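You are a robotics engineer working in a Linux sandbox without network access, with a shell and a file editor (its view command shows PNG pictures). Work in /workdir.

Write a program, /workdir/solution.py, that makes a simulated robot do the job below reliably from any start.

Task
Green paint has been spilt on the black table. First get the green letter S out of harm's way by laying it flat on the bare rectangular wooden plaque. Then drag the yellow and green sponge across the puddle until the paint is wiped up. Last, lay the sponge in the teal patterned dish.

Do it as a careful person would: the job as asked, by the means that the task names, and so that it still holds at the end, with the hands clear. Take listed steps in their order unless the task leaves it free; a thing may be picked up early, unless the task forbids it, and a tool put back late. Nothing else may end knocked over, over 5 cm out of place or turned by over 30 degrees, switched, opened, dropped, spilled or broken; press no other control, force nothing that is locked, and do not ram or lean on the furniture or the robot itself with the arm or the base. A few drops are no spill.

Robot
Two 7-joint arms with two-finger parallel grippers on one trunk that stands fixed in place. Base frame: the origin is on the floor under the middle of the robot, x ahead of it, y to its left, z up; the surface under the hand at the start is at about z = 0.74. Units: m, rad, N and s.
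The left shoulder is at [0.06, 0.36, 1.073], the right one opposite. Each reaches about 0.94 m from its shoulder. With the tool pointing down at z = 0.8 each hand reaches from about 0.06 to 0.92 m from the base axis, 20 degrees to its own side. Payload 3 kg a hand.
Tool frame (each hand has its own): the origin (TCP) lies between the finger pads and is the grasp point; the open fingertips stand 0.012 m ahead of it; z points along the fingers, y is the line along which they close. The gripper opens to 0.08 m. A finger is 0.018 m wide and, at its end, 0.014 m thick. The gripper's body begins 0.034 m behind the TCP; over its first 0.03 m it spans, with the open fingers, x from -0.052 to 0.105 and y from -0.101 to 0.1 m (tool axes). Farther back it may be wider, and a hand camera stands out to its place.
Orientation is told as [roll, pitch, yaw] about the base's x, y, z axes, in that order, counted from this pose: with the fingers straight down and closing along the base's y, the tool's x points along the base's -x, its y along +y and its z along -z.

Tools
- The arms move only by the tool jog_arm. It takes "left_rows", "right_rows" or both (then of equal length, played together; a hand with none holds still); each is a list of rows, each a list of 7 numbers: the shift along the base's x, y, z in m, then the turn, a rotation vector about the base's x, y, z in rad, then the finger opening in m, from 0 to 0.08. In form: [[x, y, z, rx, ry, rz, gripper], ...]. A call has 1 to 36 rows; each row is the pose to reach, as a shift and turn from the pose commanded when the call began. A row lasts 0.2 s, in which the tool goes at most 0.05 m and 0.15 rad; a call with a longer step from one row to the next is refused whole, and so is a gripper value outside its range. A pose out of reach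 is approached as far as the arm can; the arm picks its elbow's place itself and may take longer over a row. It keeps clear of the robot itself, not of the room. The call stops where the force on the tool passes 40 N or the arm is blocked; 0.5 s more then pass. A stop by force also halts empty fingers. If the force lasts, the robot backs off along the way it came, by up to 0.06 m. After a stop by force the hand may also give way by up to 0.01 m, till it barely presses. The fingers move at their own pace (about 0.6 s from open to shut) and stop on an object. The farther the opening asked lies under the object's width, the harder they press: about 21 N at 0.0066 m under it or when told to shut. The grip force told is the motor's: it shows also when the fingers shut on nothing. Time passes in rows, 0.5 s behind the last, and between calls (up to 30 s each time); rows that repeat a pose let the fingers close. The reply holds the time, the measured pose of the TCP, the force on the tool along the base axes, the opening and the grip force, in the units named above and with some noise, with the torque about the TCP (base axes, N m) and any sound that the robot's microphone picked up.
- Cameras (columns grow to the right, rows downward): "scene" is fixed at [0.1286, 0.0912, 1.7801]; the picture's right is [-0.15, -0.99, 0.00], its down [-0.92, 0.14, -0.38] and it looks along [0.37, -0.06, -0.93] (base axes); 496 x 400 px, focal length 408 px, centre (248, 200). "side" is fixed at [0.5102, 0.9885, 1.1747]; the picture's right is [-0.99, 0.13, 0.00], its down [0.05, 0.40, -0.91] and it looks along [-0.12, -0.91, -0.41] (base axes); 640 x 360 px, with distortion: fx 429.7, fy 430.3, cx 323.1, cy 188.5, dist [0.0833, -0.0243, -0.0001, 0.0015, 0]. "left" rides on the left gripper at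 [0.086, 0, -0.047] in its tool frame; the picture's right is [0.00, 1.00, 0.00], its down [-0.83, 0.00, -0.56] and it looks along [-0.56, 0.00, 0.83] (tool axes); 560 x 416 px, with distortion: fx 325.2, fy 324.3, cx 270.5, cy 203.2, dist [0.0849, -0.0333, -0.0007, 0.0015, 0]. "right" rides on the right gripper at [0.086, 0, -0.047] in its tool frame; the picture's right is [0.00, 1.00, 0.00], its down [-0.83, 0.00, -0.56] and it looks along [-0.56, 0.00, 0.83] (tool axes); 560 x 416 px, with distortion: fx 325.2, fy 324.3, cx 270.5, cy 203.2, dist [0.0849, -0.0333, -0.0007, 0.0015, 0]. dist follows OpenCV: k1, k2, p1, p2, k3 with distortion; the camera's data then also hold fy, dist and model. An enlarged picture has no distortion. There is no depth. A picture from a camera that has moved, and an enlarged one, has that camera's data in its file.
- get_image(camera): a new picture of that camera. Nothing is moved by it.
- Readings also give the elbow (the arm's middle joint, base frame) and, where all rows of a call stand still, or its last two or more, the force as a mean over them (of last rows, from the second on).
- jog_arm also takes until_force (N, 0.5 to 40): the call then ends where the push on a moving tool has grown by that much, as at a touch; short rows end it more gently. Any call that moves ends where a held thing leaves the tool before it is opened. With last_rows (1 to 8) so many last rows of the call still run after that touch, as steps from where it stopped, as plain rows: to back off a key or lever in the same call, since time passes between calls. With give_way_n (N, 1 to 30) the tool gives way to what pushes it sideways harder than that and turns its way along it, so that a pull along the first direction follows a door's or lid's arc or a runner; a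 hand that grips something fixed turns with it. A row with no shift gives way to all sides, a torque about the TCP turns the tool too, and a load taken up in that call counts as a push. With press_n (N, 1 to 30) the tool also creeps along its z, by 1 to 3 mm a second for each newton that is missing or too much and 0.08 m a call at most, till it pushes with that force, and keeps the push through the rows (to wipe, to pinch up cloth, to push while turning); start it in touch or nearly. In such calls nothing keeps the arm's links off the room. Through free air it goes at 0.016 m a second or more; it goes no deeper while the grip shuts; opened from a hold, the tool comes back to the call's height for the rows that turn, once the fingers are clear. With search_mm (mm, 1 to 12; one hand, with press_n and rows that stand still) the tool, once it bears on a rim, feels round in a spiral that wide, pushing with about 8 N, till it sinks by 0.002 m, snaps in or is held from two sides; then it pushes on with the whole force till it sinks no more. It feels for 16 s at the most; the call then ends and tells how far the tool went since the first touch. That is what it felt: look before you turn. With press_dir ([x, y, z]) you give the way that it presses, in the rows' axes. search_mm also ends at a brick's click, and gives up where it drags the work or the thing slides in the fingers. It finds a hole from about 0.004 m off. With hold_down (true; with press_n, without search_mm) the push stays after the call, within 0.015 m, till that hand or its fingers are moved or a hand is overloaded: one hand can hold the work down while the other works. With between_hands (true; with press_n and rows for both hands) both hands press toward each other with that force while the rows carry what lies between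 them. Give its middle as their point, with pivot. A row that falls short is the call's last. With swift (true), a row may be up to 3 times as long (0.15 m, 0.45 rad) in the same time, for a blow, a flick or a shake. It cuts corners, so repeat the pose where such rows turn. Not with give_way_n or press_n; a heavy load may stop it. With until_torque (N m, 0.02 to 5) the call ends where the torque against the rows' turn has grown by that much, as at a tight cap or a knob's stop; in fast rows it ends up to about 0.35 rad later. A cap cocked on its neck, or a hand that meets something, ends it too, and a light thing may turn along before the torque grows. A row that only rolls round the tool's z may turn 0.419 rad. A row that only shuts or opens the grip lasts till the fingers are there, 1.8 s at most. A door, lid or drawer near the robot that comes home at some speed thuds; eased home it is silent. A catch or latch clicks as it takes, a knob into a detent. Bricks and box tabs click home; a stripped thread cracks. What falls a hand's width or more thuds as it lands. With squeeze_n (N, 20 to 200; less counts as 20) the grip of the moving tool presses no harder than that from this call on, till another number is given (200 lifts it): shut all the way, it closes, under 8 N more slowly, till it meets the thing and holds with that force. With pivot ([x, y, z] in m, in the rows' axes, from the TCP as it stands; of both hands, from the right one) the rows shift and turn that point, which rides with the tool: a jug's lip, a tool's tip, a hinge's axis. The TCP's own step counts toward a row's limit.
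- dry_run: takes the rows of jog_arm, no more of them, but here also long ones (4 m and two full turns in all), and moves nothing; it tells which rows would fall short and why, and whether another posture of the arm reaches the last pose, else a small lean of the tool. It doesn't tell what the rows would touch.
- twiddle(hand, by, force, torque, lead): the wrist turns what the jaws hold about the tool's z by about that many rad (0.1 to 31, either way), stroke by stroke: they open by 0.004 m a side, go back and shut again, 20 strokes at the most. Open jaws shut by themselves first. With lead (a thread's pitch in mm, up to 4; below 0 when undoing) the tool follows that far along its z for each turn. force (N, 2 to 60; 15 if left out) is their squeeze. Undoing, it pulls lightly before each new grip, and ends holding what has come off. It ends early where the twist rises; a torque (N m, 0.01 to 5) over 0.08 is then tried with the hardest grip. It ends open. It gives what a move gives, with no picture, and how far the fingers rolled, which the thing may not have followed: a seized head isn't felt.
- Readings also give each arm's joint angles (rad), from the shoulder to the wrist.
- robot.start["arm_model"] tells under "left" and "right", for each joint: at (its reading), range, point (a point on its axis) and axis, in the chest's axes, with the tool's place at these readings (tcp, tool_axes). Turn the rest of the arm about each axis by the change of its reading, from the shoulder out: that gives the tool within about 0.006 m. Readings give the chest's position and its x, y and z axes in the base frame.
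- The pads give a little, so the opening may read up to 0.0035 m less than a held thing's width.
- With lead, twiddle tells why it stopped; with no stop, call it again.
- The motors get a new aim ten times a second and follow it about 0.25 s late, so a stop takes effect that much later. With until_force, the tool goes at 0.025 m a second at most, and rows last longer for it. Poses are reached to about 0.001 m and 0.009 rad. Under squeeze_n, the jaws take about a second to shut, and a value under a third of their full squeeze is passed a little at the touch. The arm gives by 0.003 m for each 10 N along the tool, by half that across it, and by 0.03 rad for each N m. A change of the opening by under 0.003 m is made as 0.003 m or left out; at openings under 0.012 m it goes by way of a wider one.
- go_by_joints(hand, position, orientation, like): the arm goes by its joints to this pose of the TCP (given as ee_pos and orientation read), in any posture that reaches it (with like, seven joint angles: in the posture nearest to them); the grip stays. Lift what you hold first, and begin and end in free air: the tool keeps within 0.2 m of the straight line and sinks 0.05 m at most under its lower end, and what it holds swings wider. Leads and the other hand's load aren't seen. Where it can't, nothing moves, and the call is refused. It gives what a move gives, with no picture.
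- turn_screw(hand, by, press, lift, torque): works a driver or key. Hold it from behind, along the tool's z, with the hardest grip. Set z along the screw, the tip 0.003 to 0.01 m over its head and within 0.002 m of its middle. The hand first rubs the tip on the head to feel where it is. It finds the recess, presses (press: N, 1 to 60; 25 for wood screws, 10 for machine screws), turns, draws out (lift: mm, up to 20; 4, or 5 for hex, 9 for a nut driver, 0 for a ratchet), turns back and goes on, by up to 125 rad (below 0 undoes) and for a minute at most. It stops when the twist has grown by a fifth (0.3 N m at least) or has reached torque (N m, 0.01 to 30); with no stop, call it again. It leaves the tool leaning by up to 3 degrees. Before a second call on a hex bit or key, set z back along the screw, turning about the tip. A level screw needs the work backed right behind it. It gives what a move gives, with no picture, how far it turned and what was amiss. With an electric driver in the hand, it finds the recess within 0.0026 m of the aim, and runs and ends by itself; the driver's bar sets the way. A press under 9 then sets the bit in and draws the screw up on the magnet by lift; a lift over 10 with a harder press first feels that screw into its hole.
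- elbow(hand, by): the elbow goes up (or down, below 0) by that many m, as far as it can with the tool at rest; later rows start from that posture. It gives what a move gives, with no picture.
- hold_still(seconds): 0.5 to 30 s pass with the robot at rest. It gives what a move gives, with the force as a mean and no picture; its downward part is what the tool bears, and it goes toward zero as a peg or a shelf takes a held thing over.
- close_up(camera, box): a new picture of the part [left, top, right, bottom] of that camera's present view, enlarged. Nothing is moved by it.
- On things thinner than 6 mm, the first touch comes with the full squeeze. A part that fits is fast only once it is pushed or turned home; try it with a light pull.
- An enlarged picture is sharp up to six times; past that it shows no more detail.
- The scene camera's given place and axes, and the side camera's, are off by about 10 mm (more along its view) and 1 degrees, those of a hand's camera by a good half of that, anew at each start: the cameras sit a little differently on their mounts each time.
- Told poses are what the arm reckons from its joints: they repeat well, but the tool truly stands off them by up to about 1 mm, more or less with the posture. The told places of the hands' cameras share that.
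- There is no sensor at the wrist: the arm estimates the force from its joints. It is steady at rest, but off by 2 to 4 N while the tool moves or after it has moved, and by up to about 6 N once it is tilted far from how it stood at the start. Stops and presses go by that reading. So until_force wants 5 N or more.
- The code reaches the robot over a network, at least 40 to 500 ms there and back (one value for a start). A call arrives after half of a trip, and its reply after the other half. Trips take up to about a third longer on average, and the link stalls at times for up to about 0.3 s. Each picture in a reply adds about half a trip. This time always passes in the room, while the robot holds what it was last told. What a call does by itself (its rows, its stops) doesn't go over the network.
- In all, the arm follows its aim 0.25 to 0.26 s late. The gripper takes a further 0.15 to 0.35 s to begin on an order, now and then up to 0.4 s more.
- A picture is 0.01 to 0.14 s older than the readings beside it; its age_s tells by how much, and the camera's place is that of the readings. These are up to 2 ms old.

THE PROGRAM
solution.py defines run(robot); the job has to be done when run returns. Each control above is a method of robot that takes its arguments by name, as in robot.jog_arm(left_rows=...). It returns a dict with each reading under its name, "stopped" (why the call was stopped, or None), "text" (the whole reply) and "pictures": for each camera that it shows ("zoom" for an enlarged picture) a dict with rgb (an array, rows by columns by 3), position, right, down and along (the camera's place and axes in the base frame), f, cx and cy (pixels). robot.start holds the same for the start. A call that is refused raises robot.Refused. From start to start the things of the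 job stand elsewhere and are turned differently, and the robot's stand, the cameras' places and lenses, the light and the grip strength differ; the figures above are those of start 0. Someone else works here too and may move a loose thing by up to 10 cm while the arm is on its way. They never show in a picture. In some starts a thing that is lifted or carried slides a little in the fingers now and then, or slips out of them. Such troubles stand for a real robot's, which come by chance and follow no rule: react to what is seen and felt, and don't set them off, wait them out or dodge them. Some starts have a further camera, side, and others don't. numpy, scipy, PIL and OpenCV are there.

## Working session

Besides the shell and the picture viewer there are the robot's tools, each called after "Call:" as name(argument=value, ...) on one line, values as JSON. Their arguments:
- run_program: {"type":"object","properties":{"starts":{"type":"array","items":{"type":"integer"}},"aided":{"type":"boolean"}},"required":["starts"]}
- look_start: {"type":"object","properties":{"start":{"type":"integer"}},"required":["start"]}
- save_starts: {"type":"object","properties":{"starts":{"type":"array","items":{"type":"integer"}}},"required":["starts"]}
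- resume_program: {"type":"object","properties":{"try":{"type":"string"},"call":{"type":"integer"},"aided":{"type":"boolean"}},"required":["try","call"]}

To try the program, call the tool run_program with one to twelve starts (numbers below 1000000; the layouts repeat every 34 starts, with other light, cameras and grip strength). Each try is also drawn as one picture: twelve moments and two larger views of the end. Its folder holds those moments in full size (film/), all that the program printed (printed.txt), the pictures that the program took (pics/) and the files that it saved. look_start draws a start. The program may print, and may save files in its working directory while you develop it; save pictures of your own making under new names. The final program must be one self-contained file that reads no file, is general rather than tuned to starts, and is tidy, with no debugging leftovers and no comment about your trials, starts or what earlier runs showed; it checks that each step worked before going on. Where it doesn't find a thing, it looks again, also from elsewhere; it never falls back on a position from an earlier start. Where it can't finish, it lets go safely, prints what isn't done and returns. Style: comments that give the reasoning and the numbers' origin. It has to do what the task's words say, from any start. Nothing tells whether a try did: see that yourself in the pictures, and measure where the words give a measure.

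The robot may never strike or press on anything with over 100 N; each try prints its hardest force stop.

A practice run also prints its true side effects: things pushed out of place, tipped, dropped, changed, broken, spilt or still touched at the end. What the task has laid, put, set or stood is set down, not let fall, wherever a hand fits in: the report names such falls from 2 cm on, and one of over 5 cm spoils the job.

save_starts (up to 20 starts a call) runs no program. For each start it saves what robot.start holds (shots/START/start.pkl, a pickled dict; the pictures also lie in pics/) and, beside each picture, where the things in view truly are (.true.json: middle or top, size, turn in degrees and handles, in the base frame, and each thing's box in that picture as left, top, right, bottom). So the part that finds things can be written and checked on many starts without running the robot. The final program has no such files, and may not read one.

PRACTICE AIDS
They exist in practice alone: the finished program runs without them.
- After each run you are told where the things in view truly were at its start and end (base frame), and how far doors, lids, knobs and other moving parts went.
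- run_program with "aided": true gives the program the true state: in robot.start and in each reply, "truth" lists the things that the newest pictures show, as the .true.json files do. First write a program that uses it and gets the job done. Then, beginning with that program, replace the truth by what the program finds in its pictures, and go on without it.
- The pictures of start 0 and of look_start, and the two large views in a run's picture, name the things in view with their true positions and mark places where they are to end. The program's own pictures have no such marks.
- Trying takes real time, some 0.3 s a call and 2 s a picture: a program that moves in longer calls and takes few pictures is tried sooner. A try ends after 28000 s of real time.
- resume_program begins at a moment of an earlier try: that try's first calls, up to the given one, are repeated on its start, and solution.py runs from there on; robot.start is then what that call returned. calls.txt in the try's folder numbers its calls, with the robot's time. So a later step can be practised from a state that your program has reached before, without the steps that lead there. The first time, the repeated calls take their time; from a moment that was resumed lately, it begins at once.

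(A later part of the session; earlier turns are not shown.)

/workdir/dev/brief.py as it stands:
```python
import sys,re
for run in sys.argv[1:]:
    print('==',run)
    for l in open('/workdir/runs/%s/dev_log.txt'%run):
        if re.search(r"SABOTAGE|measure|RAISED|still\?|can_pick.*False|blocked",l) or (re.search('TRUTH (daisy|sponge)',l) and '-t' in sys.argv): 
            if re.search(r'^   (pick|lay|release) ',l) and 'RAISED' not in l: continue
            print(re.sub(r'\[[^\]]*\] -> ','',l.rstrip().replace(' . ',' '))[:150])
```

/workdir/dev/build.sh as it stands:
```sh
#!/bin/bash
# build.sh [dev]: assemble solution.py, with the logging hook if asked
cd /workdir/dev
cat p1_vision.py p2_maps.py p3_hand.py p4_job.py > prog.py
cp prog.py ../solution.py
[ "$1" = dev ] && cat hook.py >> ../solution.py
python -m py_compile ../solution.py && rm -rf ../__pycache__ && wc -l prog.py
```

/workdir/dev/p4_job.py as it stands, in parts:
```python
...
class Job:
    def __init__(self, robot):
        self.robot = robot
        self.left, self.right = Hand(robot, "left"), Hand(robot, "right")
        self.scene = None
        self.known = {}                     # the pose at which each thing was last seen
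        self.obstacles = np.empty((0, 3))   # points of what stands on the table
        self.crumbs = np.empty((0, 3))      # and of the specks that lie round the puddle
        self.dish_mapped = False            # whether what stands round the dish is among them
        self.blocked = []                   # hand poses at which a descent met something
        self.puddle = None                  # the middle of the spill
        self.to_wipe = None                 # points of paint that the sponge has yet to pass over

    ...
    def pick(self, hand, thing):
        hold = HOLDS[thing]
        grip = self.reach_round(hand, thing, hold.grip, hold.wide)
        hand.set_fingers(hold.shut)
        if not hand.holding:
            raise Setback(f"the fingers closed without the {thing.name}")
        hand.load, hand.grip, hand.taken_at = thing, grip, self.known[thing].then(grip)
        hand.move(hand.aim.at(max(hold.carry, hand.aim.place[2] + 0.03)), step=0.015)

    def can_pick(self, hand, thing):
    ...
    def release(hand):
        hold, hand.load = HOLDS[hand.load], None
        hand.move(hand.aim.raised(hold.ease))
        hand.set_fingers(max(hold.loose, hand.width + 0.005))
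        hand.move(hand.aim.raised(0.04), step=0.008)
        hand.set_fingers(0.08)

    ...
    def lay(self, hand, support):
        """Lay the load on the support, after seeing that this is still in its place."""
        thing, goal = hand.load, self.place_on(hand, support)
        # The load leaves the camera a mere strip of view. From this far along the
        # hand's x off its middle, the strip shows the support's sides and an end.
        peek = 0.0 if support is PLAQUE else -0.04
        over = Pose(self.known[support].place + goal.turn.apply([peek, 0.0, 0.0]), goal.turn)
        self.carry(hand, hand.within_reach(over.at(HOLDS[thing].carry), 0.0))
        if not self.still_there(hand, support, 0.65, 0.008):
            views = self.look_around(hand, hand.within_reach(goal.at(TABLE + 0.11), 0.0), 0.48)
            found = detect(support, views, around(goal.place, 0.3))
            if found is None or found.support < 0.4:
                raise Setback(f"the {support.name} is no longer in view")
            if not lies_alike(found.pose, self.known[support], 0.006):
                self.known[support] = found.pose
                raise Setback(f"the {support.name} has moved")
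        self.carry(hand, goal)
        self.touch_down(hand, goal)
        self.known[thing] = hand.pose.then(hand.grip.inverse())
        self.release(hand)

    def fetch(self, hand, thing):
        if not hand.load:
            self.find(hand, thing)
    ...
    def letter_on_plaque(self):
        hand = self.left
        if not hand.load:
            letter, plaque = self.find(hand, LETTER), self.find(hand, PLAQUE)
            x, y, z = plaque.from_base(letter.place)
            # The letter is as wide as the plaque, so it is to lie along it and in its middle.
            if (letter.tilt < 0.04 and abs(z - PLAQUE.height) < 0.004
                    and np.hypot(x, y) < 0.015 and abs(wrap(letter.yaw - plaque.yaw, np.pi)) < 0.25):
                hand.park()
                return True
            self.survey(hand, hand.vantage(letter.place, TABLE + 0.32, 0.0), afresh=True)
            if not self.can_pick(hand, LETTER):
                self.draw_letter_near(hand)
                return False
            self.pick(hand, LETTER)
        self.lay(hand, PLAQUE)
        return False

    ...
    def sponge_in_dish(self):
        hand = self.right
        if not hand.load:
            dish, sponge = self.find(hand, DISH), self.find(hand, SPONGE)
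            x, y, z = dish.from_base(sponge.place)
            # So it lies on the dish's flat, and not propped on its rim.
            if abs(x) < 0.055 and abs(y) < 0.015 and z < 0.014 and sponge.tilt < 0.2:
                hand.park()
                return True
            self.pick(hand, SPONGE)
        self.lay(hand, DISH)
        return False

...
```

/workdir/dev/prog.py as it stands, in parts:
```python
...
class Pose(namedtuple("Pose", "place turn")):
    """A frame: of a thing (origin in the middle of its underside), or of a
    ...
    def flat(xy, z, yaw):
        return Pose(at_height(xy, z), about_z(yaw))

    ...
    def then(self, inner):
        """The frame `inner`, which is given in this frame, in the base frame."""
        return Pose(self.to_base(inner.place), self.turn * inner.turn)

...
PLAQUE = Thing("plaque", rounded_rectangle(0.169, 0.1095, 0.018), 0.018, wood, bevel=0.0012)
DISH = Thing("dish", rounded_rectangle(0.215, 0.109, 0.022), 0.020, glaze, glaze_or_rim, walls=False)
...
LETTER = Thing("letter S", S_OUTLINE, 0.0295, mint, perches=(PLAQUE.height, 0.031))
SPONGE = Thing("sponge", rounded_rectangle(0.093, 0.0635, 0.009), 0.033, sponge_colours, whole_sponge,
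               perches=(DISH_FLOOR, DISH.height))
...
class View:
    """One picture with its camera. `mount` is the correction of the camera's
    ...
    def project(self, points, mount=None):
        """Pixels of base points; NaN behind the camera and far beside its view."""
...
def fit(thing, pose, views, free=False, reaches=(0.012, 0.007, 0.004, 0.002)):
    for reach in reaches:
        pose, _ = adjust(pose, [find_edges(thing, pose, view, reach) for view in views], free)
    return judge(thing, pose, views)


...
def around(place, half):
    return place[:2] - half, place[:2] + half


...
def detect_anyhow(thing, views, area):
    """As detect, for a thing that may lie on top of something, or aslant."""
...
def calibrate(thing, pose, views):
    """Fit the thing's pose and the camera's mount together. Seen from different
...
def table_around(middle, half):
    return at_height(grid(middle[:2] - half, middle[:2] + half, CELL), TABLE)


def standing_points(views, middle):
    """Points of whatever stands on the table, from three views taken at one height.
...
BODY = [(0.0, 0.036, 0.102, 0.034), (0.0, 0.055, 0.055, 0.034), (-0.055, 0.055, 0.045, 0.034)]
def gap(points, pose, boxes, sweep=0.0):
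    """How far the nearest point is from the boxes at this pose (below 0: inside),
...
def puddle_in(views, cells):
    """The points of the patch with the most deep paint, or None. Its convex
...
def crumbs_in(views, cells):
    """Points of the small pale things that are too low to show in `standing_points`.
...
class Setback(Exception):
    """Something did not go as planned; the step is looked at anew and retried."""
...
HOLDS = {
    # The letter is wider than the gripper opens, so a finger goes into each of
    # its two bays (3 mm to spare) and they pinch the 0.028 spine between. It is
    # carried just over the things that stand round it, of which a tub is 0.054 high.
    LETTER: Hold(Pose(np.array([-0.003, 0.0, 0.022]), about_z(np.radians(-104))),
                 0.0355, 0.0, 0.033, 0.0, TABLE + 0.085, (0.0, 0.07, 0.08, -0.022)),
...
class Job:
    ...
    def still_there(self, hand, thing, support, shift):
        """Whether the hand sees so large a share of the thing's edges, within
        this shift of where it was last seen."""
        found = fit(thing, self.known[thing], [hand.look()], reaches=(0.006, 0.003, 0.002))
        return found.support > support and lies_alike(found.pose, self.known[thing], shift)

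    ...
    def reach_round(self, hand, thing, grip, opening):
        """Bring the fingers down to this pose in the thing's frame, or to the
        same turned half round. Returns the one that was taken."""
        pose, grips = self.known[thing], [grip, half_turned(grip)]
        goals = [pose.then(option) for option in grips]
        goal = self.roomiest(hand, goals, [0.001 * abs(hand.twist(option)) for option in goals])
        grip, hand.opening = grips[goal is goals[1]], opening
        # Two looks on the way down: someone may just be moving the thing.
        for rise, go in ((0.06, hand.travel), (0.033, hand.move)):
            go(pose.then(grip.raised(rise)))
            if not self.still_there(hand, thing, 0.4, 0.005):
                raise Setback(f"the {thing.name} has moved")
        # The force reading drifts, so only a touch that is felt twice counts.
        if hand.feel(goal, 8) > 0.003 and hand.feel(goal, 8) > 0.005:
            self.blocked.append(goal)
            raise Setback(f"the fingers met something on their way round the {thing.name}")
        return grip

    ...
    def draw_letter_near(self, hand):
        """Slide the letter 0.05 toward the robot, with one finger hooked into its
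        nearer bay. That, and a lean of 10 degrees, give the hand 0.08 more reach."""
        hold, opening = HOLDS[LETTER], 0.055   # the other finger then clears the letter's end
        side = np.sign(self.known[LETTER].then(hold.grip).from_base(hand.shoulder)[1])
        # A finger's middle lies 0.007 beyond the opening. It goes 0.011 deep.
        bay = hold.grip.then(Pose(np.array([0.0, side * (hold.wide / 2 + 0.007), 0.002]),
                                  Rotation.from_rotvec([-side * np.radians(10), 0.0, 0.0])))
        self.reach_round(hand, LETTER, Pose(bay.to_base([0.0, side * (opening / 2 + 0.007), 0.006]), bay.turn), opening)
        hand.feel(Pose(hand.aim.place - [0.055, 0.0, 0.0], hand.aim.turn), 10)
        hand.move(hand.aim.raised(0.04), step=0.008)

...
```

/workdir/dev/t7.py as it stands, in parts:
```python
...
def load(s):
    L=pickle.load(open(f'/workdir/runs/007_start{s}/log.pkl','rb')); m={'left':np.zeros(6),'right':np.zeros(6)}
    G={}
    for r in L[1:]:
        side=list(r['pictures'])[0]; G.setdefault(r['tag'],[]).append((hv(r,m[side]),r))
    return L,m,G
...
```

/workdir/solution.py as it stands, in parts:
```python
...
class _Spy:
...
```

```bash
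cd /workdir/dev; python - <<'EOF'
s=open('p4_job.py').read()
def rep(a,b):
    global s
    assert s.count(a)==1,(s.count(a),a)
    s=s.replace(a,b)
rep('''        self.obstacles = np.empty((0, 3))   #''','''        self.laid = set()                   # the things that were set down by hand, and not dropped
        self.obstacles = np.empty((0, 3))   #''')
rep("self.known[thing].then(grip)\n        hand.move","self.known[thing].then(grip)\n        self.laid.discard(thing)\n        hand.move")
rep("        self.release(hand)\n\n    def fetch","        self.release(hand)\n        self.laid.add(thing)\n\n    def fetch")
rep("            if (letter.tilt < 0.04 and","            if (LETTER in self.laid and letter.tilt < 0.04 and")
rep("            if abs(x) < 0.055","            if SPONGE in self.laid and abs(x) < 0.055")
open('p4_job.py','w').write(s)
EOF
./build.sh dev; for r in 017_start91 017_start68 017_start71 017_start72 017_start75 017_start79 016_start64 016_start67; do python brief.py $r | grep -A4 "==\|SABOTAGE drop" | grep -v "^--\|measure left plaque\|measure right dish" | sed 1,4d | sed "s/^/${r:9} /" | cut -c1-110 ; done
```

```text
1159 prog.py
91 SABOTAGE drop letter S P(0.4180 0.3017 0.8246 y-106.9 t0.0)
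91    measure left letter S None
91    measure left letter S Fit(P(0.4105 0.2746 0.7400 y0.1 t0.0) s0.82 e1.57)
91    still? letter S Fit(P(0.4095 0.2741 0.7400 y0.2 t0.0) s0.82 e0.62) shift 0.0010
91 SABOTAGE drop sponge P(0.5062 -0.0242 0.7999 y60.0 t0.2)
91    measure right sponge Fit(P(0.5068 -0.0237 0.7400 y60.2 t0.0) s0.96 e1.89)
91    measure right sponge Fit(P(0.5063 -0.0237 0.7400 y60.2 t0.0) s0.99 e1.98)
91    still? sponge Fit(P(0.5063 -0.0243 0.7400 y60.5 t0.0) s0.99 e0.99) shift 0.0006
91    still? sponge Fit(P(0.5060 -0.0251 0.7400 y59.5 t0.0) s0.87 e0.76) shift 0.0014
68 SABOTAGE drop letter S P(0.5426 0.3095 0.8251 y-73.5 t0.3)
68    measure left letter S None
68    measure left letter S Fit(P(0.5404 0.3123 0.7570 y28.4 t13.4) s0.86 e1.67)
68    still? letter S Fit(P(0.5408 0.3120 0.7570 y28.2 t13.4) s0.90 e0.66) shift 0.0005
68 SABOTAGE drop sponge P(0.4768 -0.2438 0.8005 y85.6 t0.3)
68    measure right sponge None
68    measure right sponge Fit(P(0.4690 -0.2455 0.7546 y88.9 t8.5) s0.96 e1.91)
68    still? sponge Fit(P(0.4684 -0.2454 0.7546 y89.9 t8.5) s0.71 e0.71) shift 0.0006
71 SABOTAGE drop letter S P(0.4963 0.2610 0.8249 y-105.4 t0.2)
71    measure left letter S None
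71    measure left letter S Fit(P(0.4909 0.2632 0.7575 y-7.3 t13.0) s0.90 e1.75)
71    still? letter S Fit(P(0.4914 0.2628 0.7575 y-7.5 t13.0) s0.91 e0.64) shift 0.0006
71 SABOTAGE drop sponge P(0.5406 -0.0448 0.8003 y44.9 t0.2)
71    measure right sponge Fit(P(0.5402 -0.0452 0.7400 y45.8 t0.0) s0.96 e1.93)
71    measure right sponge Fit(P(0.5405 -0.0449 0.7400 y45.7 t0.0) s1.00 e1.99)
71    still? sponge Fit(P(0.5412 -0.0444 0.7400 y45.7 t0.0) s0.90 e0.90) shift 0.0009
71    still? sponge Fit(P(0.5415 -0.0443 0.7400 y45.4 t0.0) s0.95 e0.89) shift 0.0012
72 SABOTAGE drop letter S P(0.6142 0.1532 0.8344 y-80.3 t0.2)
72    measure left letter S Fit(P(0.6133 0.1611 0.7710 y24.5 t0.0) s0.84 e1.31)
72    measure left letter S Fit(P(0.6134 0.1616 0.7710 y24.4 t0.0) s0.84 e1.57)
72    still? letter S Fit(P(0.6134 0.1619 0.7710 y24.2 t0.0) s0.78 e0.55) shift 0.0003
72 SABOTAGE drop sponge P(0.4722 -0.4132 0.8103 y102.7 t0.2)
72    measure right sponge Fit(P(0.4733 -0.4130 0.7450 y101.5 t0.0) s0.96 e1.19)
72    measure right sponge Fit(P(0.4736 -0.4127 0.7450 y101.0 t0.0) s0.93 e1.86)
72    measure left letter S Fit(P(0.4684 0.4209 0.7580 y71.7 t0.0) s0.91 e1.73)
75 SABOTAGE drop letter S P(0.5989 0.1666 0.8243 y-71.7 t0.2)
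75    measure left letter S Fit(P(0.6003 0.1696 0.7710 y34.9 t0.0) s0.77 e1.07)
75    measure left letter S Fit(P(0.6001 0.1700 0.7710 y34.6 t0.0) s0.76 e1.44)
75    still? letter S Fit(P(0.5999 0.1700 0.7710 y34.4 t0.0) s0.80 e0.61) shift 0.0002
75 SABOTAGE drop sponge P(0.5975 -0.0138 0.8000 y59.9 t0.1)
75    measure right sponge Fit(P(0.5987 -0.0120 0.7400 y59.7 t0.0) s0.88 e1.75)
75    measure right sponge Fit(P(0.5985 -0.0117 0.7400 y59.9 t0.0) s0.90 e1.79)
75    still? sponge Fit(P(0.5985 -0.0113 0.7400 y60.3 t0.0) s0.91 e0.89) shift 0.0004
75    still? sponge Fit(P(0.5987 -0.0110 0.7400 y59.9 t0.0) s0.63 e0.42) shift 0.0008
79 SABOTAGE drop letter S P(0.5196 0.2836 0.8252 y-98.5 t0.2)
79    measure left letter S None
79    measure left letter S Fit(P(0.5250 0.2856 0.7558 y4.3 t16.8) s0.81 e1.55)
79    still? letter S Fit(P(0.5248 0.2855 0.7558 y4.6 t16.8) s0.84 e0.60) shift 0.0002
79 SABOTAGE drop sponge P(0.4769 -0.2624 0.8007 y7.6 t0.2)
79    measure right sponge Fit(P(0.4833 -0.2609 0.7450 y8.2 t0.0) s0.88 e1.76)
79    measure right sponge Fit(P(0.4832 -0.2614 0.7450 y8.1 t0.0) s0.90 e1.80)
79    measure left letter S Fit(P(0.4502 0.3989 0.7580 y6.9 t0.0) s0.89 e1.70)
64 SABOTAGE drop letter S P(0.5620 0.1688 0.8303 y-46.6 t0.2)
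64    measure left letter S Fit(P(0.5634 0.1702 0.7710 y57.3 t0.0) s0.80 e0.96)
64    still? letter S Fit(P(0.5622 0.1702 0.7710 y57.2 t0.0) s0.73 e0.51) shift 0.0012
64    still? letter S Fit(P(0.5616 0.1700 0.7710 y57.0 t0.0) s0.67 e0.34) shift 0.0018
64 SABOTAGE drop sponge P(0.4739 -0.3783 0.7994 y45.0 t0.2)
64    measure right sponge Fit(P(0.4761 -0.3786 0.7450 y59.1 t0.0) s0.81 e1.34)
64    still? sponge Fit(P(0.4766 -0.3772 0.7450 y59.8 t0.0) s0.91 e0.91) shift 0.0015
64    still? sponge Fit(P(0.4770 -0.3768 0.7450 y59.5 t0.0) s0.63 e0.55) shift 0.0020
67 SABOTAGE drop letter S P(0.5745 0.1156 0.8296 y-81.1 t0.3)
67    measure left letter S Fit(P(0.5809 0.1037 0.7621 y14.0 t23.6) s0.79 e1.36)
67    still? letter S Fit(P(0.5806 0.1041 0.7621 y13.6 t23.6) s0.86 e0.61) shift 0.0005
67    still? letter S Fit(P(0.5803 0.1045 0.7621 y13.9 t23.6) s0.76 e0.39) shift 0.0010
67 SABOTAGE drop sponge P(0.4118 -0.3279 0.8001 y78.0 t0.2)
67    measure right sponge Fit(P(0.4095 -0.3297 0.7450 y77.0 t0.0) s0.87 e1.48)
67    still? sponge Fit(P(0.4093 -0.3297 0.7450 y76.7 t0.0) s0.91 e0.91) shift 0.0003
67    still? sponge Fit(P(0.4088 -0.3288 0.7450 y77.3 t0.0) s0.42 e0.39) shift 0.0012
```

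```bash
cd /workdir/dev; python - <<'EOF'
s=open('p4_job.py').read()
def rep(a,b):
    global s
    assert s.count(a)==1,(s.count(a),a)
    s=s.replace(a,b)
rep('''        hold, opening = HOLDS[LETTER], 0.055   # the other finger then clears the letter's end
''','''        if self.known[LETTER].place[0] < 0.55:   # any nearer, and it would come to the table's edge
            raise Setback("there is no room to take hold of the letter")
        hold, opening = HOLDS[LETTER], 0.055   # the other finger then clears the letter's end
''')
rep("self.still_there(hand, thing, 0.4, 0.005)","self.still_there(hand, thing, 0.35, 0.005)")
open('p4_job.py','w').write(s)
EOF
./build.sh dev; cat >> ../solution.py <<'EOF'

_gi = _Spy.get_image
def _blank(s, **k):
    r = _gi(s, **k)
    if k["camera"] == "scene": r["pictures"]["scene"]["rgb"] = r["pictures"]["scene"]["rgb"] * 0
    return r
_Spy.get_image = _blank
EOF
python - <<'EOF'
import sys; sys.path.insert(0,'/workdir/dev')
import pickle,warnings
warnings.simplefilter('error')
from prog import *
s=pickle.load(open('/workdir/shots/0/start.pkl','rb'))
p=dict(s['pictures']['left']); p['rgb']=p['rgb']*0
vs=[View(dict(p,position=np.array(p['position'])+d),np.zeros(6)) for d in ([.03,0,0],[-.03,.05,0],[-.03,-.05,0])]
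pts=standing_points(vs,np.array([.6,.3,.74])); print(pts.shape)
print(crumbs_in(vs,table_around(np.array([.6,.3,.74]),.25)).shape, puddle_in(vs,table_around(np.array([.6,.3,.74]),.16)))
print(cKDTree(np.random.rand(5,2)).query(pts[:,:2])[0], gap(pts,Pose.flat([0,0],1,0),BODY), vs[0].project(pts).shape)
for t in (LETTER,SPONGE,DISH,PLAQUE):
    print(detect_anyhow(t,vs,around(np.array([.6,.3]),.14)), fit(t,Pose.flat([.1,.3],.74,0),vs)[1:], fit(t,Pose.flat([.6,.3],.74,0),vs,True)[1:])
print(calibrate(LETTER,Pose.flat([.6,.3],.74,0),vs)[1:])
EOF
```

```text
1161 prog.py
(0, 3)
(0, 3) None
[] 1.0 (0, 2)
None (np.float64(0.0), np.float64(0.0)) (np.float64(0.0), np.float64(0.0))
None (np.float64(0.0), np.float64(0.0)) (np.float64(0.0), np.float64(0.0))
None (np.float64(0.0), np.float64(0.0)) (np.float64(0.0), np.float64(0.0))
None (np.float64(0.0), np.float64(0.0)) (np.float64(0.0), np.float64(0.0))
(np.float64(0.0), np.float64(0.0))Exception ignored in: <_io.FileIO name='/workdir/shots/0/start.pkl' mode='rb' closefd=True>
Traceback (most recent call last):
  File "<stdin>", line 5, in <module>
ResourceWarning: unclosed file <_io.BufferedReader name='/workdir/shots/0/start.pkl'>
```

Call:
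run_program(starts=[74,80,87], aided=true)

```text
start 74: the program ran to its end; ended at 494 s after 223 calls; force stops 0; side effects: none; picture: runs/018_start74/film.png
truly, at the start (base frame, m): daisy letter middle [0.738, -0.026, 0.758], turned -90.0 degrees; bare plaque middle [0.519, 0.319, 0.749], turned 29.0 degrees; sponge middle [0.489, -0.134, 0.756]; patterned dish top [0.548, -0.353, 0.745], turned 78.0 degrees; patterned dish middle [0.548, -0.353, 0.75], turned 78.0 degrees; filler crumb middle [0.569, 0.152, 0.741], turned -90.0 degrees; filler crumb middle [0.712, -0.132, 0.741], turned -39.0 degrees; stencilled serif letter middle [0.613, 0.107, 0.755], turned -90.0 degrees; flowered mug middle [0.811, -0.195, 0.791], turned -154.0 degrees; mosaic letter middle [0.718, 0.273, 0.755], turned -90.0 degrees; tub lid middle [0.804, 0.111, 0.789], turned -144.0 degrees; stencilled tee letter middle [0.715, 0.399, 0.755], turned -90.0 degrees; filler tub middle [0.804, 0.111, 0.765], turned -144.0 degrees
truly, at the end (base frame, m): daisy letter middle [0.518, 0.321, 0.776], turned -56.0 degrees; bare plaque middle [0.519, 0.319, 0.749], turned 29.0 degrees; sponge middle [0.549, -0.354, 0.761]; patterned dish top [0.548, -0.353, 0.745], turned 78.0 degrees; patterned dish middle [0.548, -0.353, 0.75], turned 78.0 degrees
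truly, parts that move: phone cover turns from 0 (shut) to 175 (open) degrees: -0 at the start, -0 to -0 on the way, -0 at the end
the left hand fell short of its goal: out of reach
the left hand fell short of its goal: out of reach
the left hand fell short of its goal: out of reach
the left hand fell short of its goal: out of reach
the left hand fell short of its goal: out of reach
the left hand fell short of its goal: out of reach
the left hand fell short of its goal: out of reach
the left hand fell short of its goal: out of reach
the left hand fell short of its goal: out of reach
the left hand fell short of its goal: out of reach
Not done: the paint is not all wiped up

start 80: the program ran to its end; ended at 585 s after 252 calls; force stops 0; side effects: none; picture: runs/018_start80/film.png
truly, at the start (base frame, m): daisy letter middle [0.688, -0.026, 0.758], turned -90.0 degrees; bare plaque middle [0.468, 0.339, 0.749], turned 83.0 degrees; sponge middle [0.476, -0.192, 0.756]; patterned dish top [0.487, -0.433, 0.745], turned 126.0 degrees; tub lid middle [0.754, 0.11, 0.789], turned -144.0 degrees; patterned dish middle [0.487, -0.433, 0.75], turned 126.0 degrees; filler tub middle [0.754, 0.11, 0.765], turned -144.0 degrees; stencilled serif letter middle [0.563, 0.106, 0.755], turned -90.0 degrees; mosaic letter middle [0.668, 0.272, 0.755], turned -90.0 degrees; jar lid middle [0.878, 0.032, 0.805], turned -97.0 degrees; flowered mug middle [0.761, -0.195, 0.791], turned -154.0 degrees; filler crumb middle [0.662, -0.132, 0.741], turned -39.0 degrees; jar lid middle [0.917, 0.284, 0.819], turned -155.0 degrees; mint paint jar middle [0.878, 0.032, 0.775], turned -97.0 degrees; bottle cap middle [0.995, -0.002, 0.934], turned -119.0 degrees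; black paintbrush middle [0.993, 0.128, 0.829], turned -129.0 degrees
truly, at the end (base frame, m): daisy letter middle [0.467, 0.338, 0.776], turned -7.0 degrees; bare plaque middle [0.468, 0.339, 0.749], turned 83.0 degrees; sponge middle [0.488, -0.429, 0.761]; patterned dish top [0.487, -0.433, 0.745], turned 126.0 degrees; patterned dish middle [0.487, -0.433, 0.75], turned 126.0 degrees; filler crumb middle [0.586, 0.489, 0.741], turned 14.0 degrees; stencilled tee letter middle [0.665, 0.399, 0.755], turned -90.0 degrees
truly, parts that move: phone cover turns from 0 (shut) to 175 (open) degrees: -0 at the start, -0 to -0 on the way, -0 at the end
the letter S slipped out of the fingers
the left hand fell short of its goal: out of reach
the left hand fell short of its goal: out of reach
the left hand fell short of its goal: out of reach
the left hand fell short of its goal: out of reach
the left hand fell short of its goal: out of reach
the left hand fell short of its goal: out of reach
the left hand fell short of its goal: out of reach
the left hand fell short of its goal: out of reach
the left hand fell short of its goal: out of reach
the left hand fell short of its goal: out of reach
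Not done: the paint is not all wiped up

start 87: the program ran to its end; ended at 596 s after 230 calls; force stops 0; side effects: none; picture: runs/018_start87/film.png
truly, at the start (base frame, m): daisy letter middle [0.638, 0.074, 0.758], turned -90.0 degrees; bare plaque middle [0.408, 0.418, 0.749], turned 179.0 degrees; sponge middle [0.411, -0.076, 0.756]; patterned dish top [0.465, -0.299, 0.745], turned -88.0 degrees; flowered mug middle [0.711, -0.095, 0.791], turned -154.0 degrees; filler crumb middle [0.612, -0.032, 0.741], turned -39.0 degrees; stencilled serif letter middle [0.513, 0.206, 0.755], turned -90.0 degrees; tub lid middle [0.704, 0.21, 0.789], turned -144.0 degrees; filler crumb middle [0.469, 0.252, 0.741], turned -90.0 degrees; mosaic letter middle [0.618, 0.372, 0.755], turned -90.0 degrees; filler tub middle [0.704, 0.21, 0.765], turned -144.0 degrees; patterned dish middle [0.465, -0.299, 0.75], turned -88.0 degrees; stencilled tee letter middle [0.615, 0.499, 0.755], turned -90.0 degrees; painted crate middle [0.88, -0.339, 0.829], turned -150.0 degrees; jar lid middle [0.828, 0.132, 0.805], turned -97.0 degrees; jar lid middle [0.867, 0.384, 0.819], turned -155.0 degrees
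truly, at the end (base frame, m): daisy letter middle [0.408, 0.419, 0.776], turned -89.0 degrees; bare plaque middle [0.408, 0.418, 0.749], turned 179.0 degrees; sponge middle [0.466, -0.284, 0.761]; patterned dish top [0.465, -0.299, 0.745], turned -88.0 degrees; stencilled tee letter middle [0.615, 0.499, 0.755], turned -90.0 degrees; mosaic letter middle [0.618, 0.372, 0.755], turned -90.0 degrees; patterned dish middle [0.465, -0.299, 0.75], turned -88.0 degrees
truly, parts that move: phone cover turns from 0 (shut) to 175 (open) degrees: -0 at the start, -0 to -0 on the way, -0 at the end
paint left: 8.8 cm2
paint left: 0.0 cm2
Done.
```

```bash
cd /workdir; ls; ls runs | tail -30; wc -l dev/p*.py; cat dev/build.sh
```

```text
dev
pics
runs
shots
solution.py
start0
012_start9
013_start29
014_start48
014_start49
014_start50
014_start51
014_start52
014_start55
014_start56
014_start57
014_start58
014_start59
014_start60
014_start61
015_start57
016_start57
016_start62
016_start64
016_start65
016_start66
016_start67
017_start68
017_start71
017_start72
017_start75
017_start79
017_start91
018_start74
018_start80
018_start87
   446 dev/p1_vision.py
   108 dev/p2_maps.py
   157 dev/p3_hand.py
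   450 dev/p4_job.py
  1161 dev/prog.py
  2322 total
#!/bin/bash
# build.sh [dev]: assemble solution.py, with the logging hook if asked
cd /workdir/dev
cat p1_vision.py p2_maps.py p3_hand.py p4_job.py > prog.py
cp prog.py ../solution.py
[ "$1" = dev ] && cat hook.py >> ../solution.py
python -m py_compile ../solution.py && rm -rf ../__pycache__ && wc -l prog.py
```

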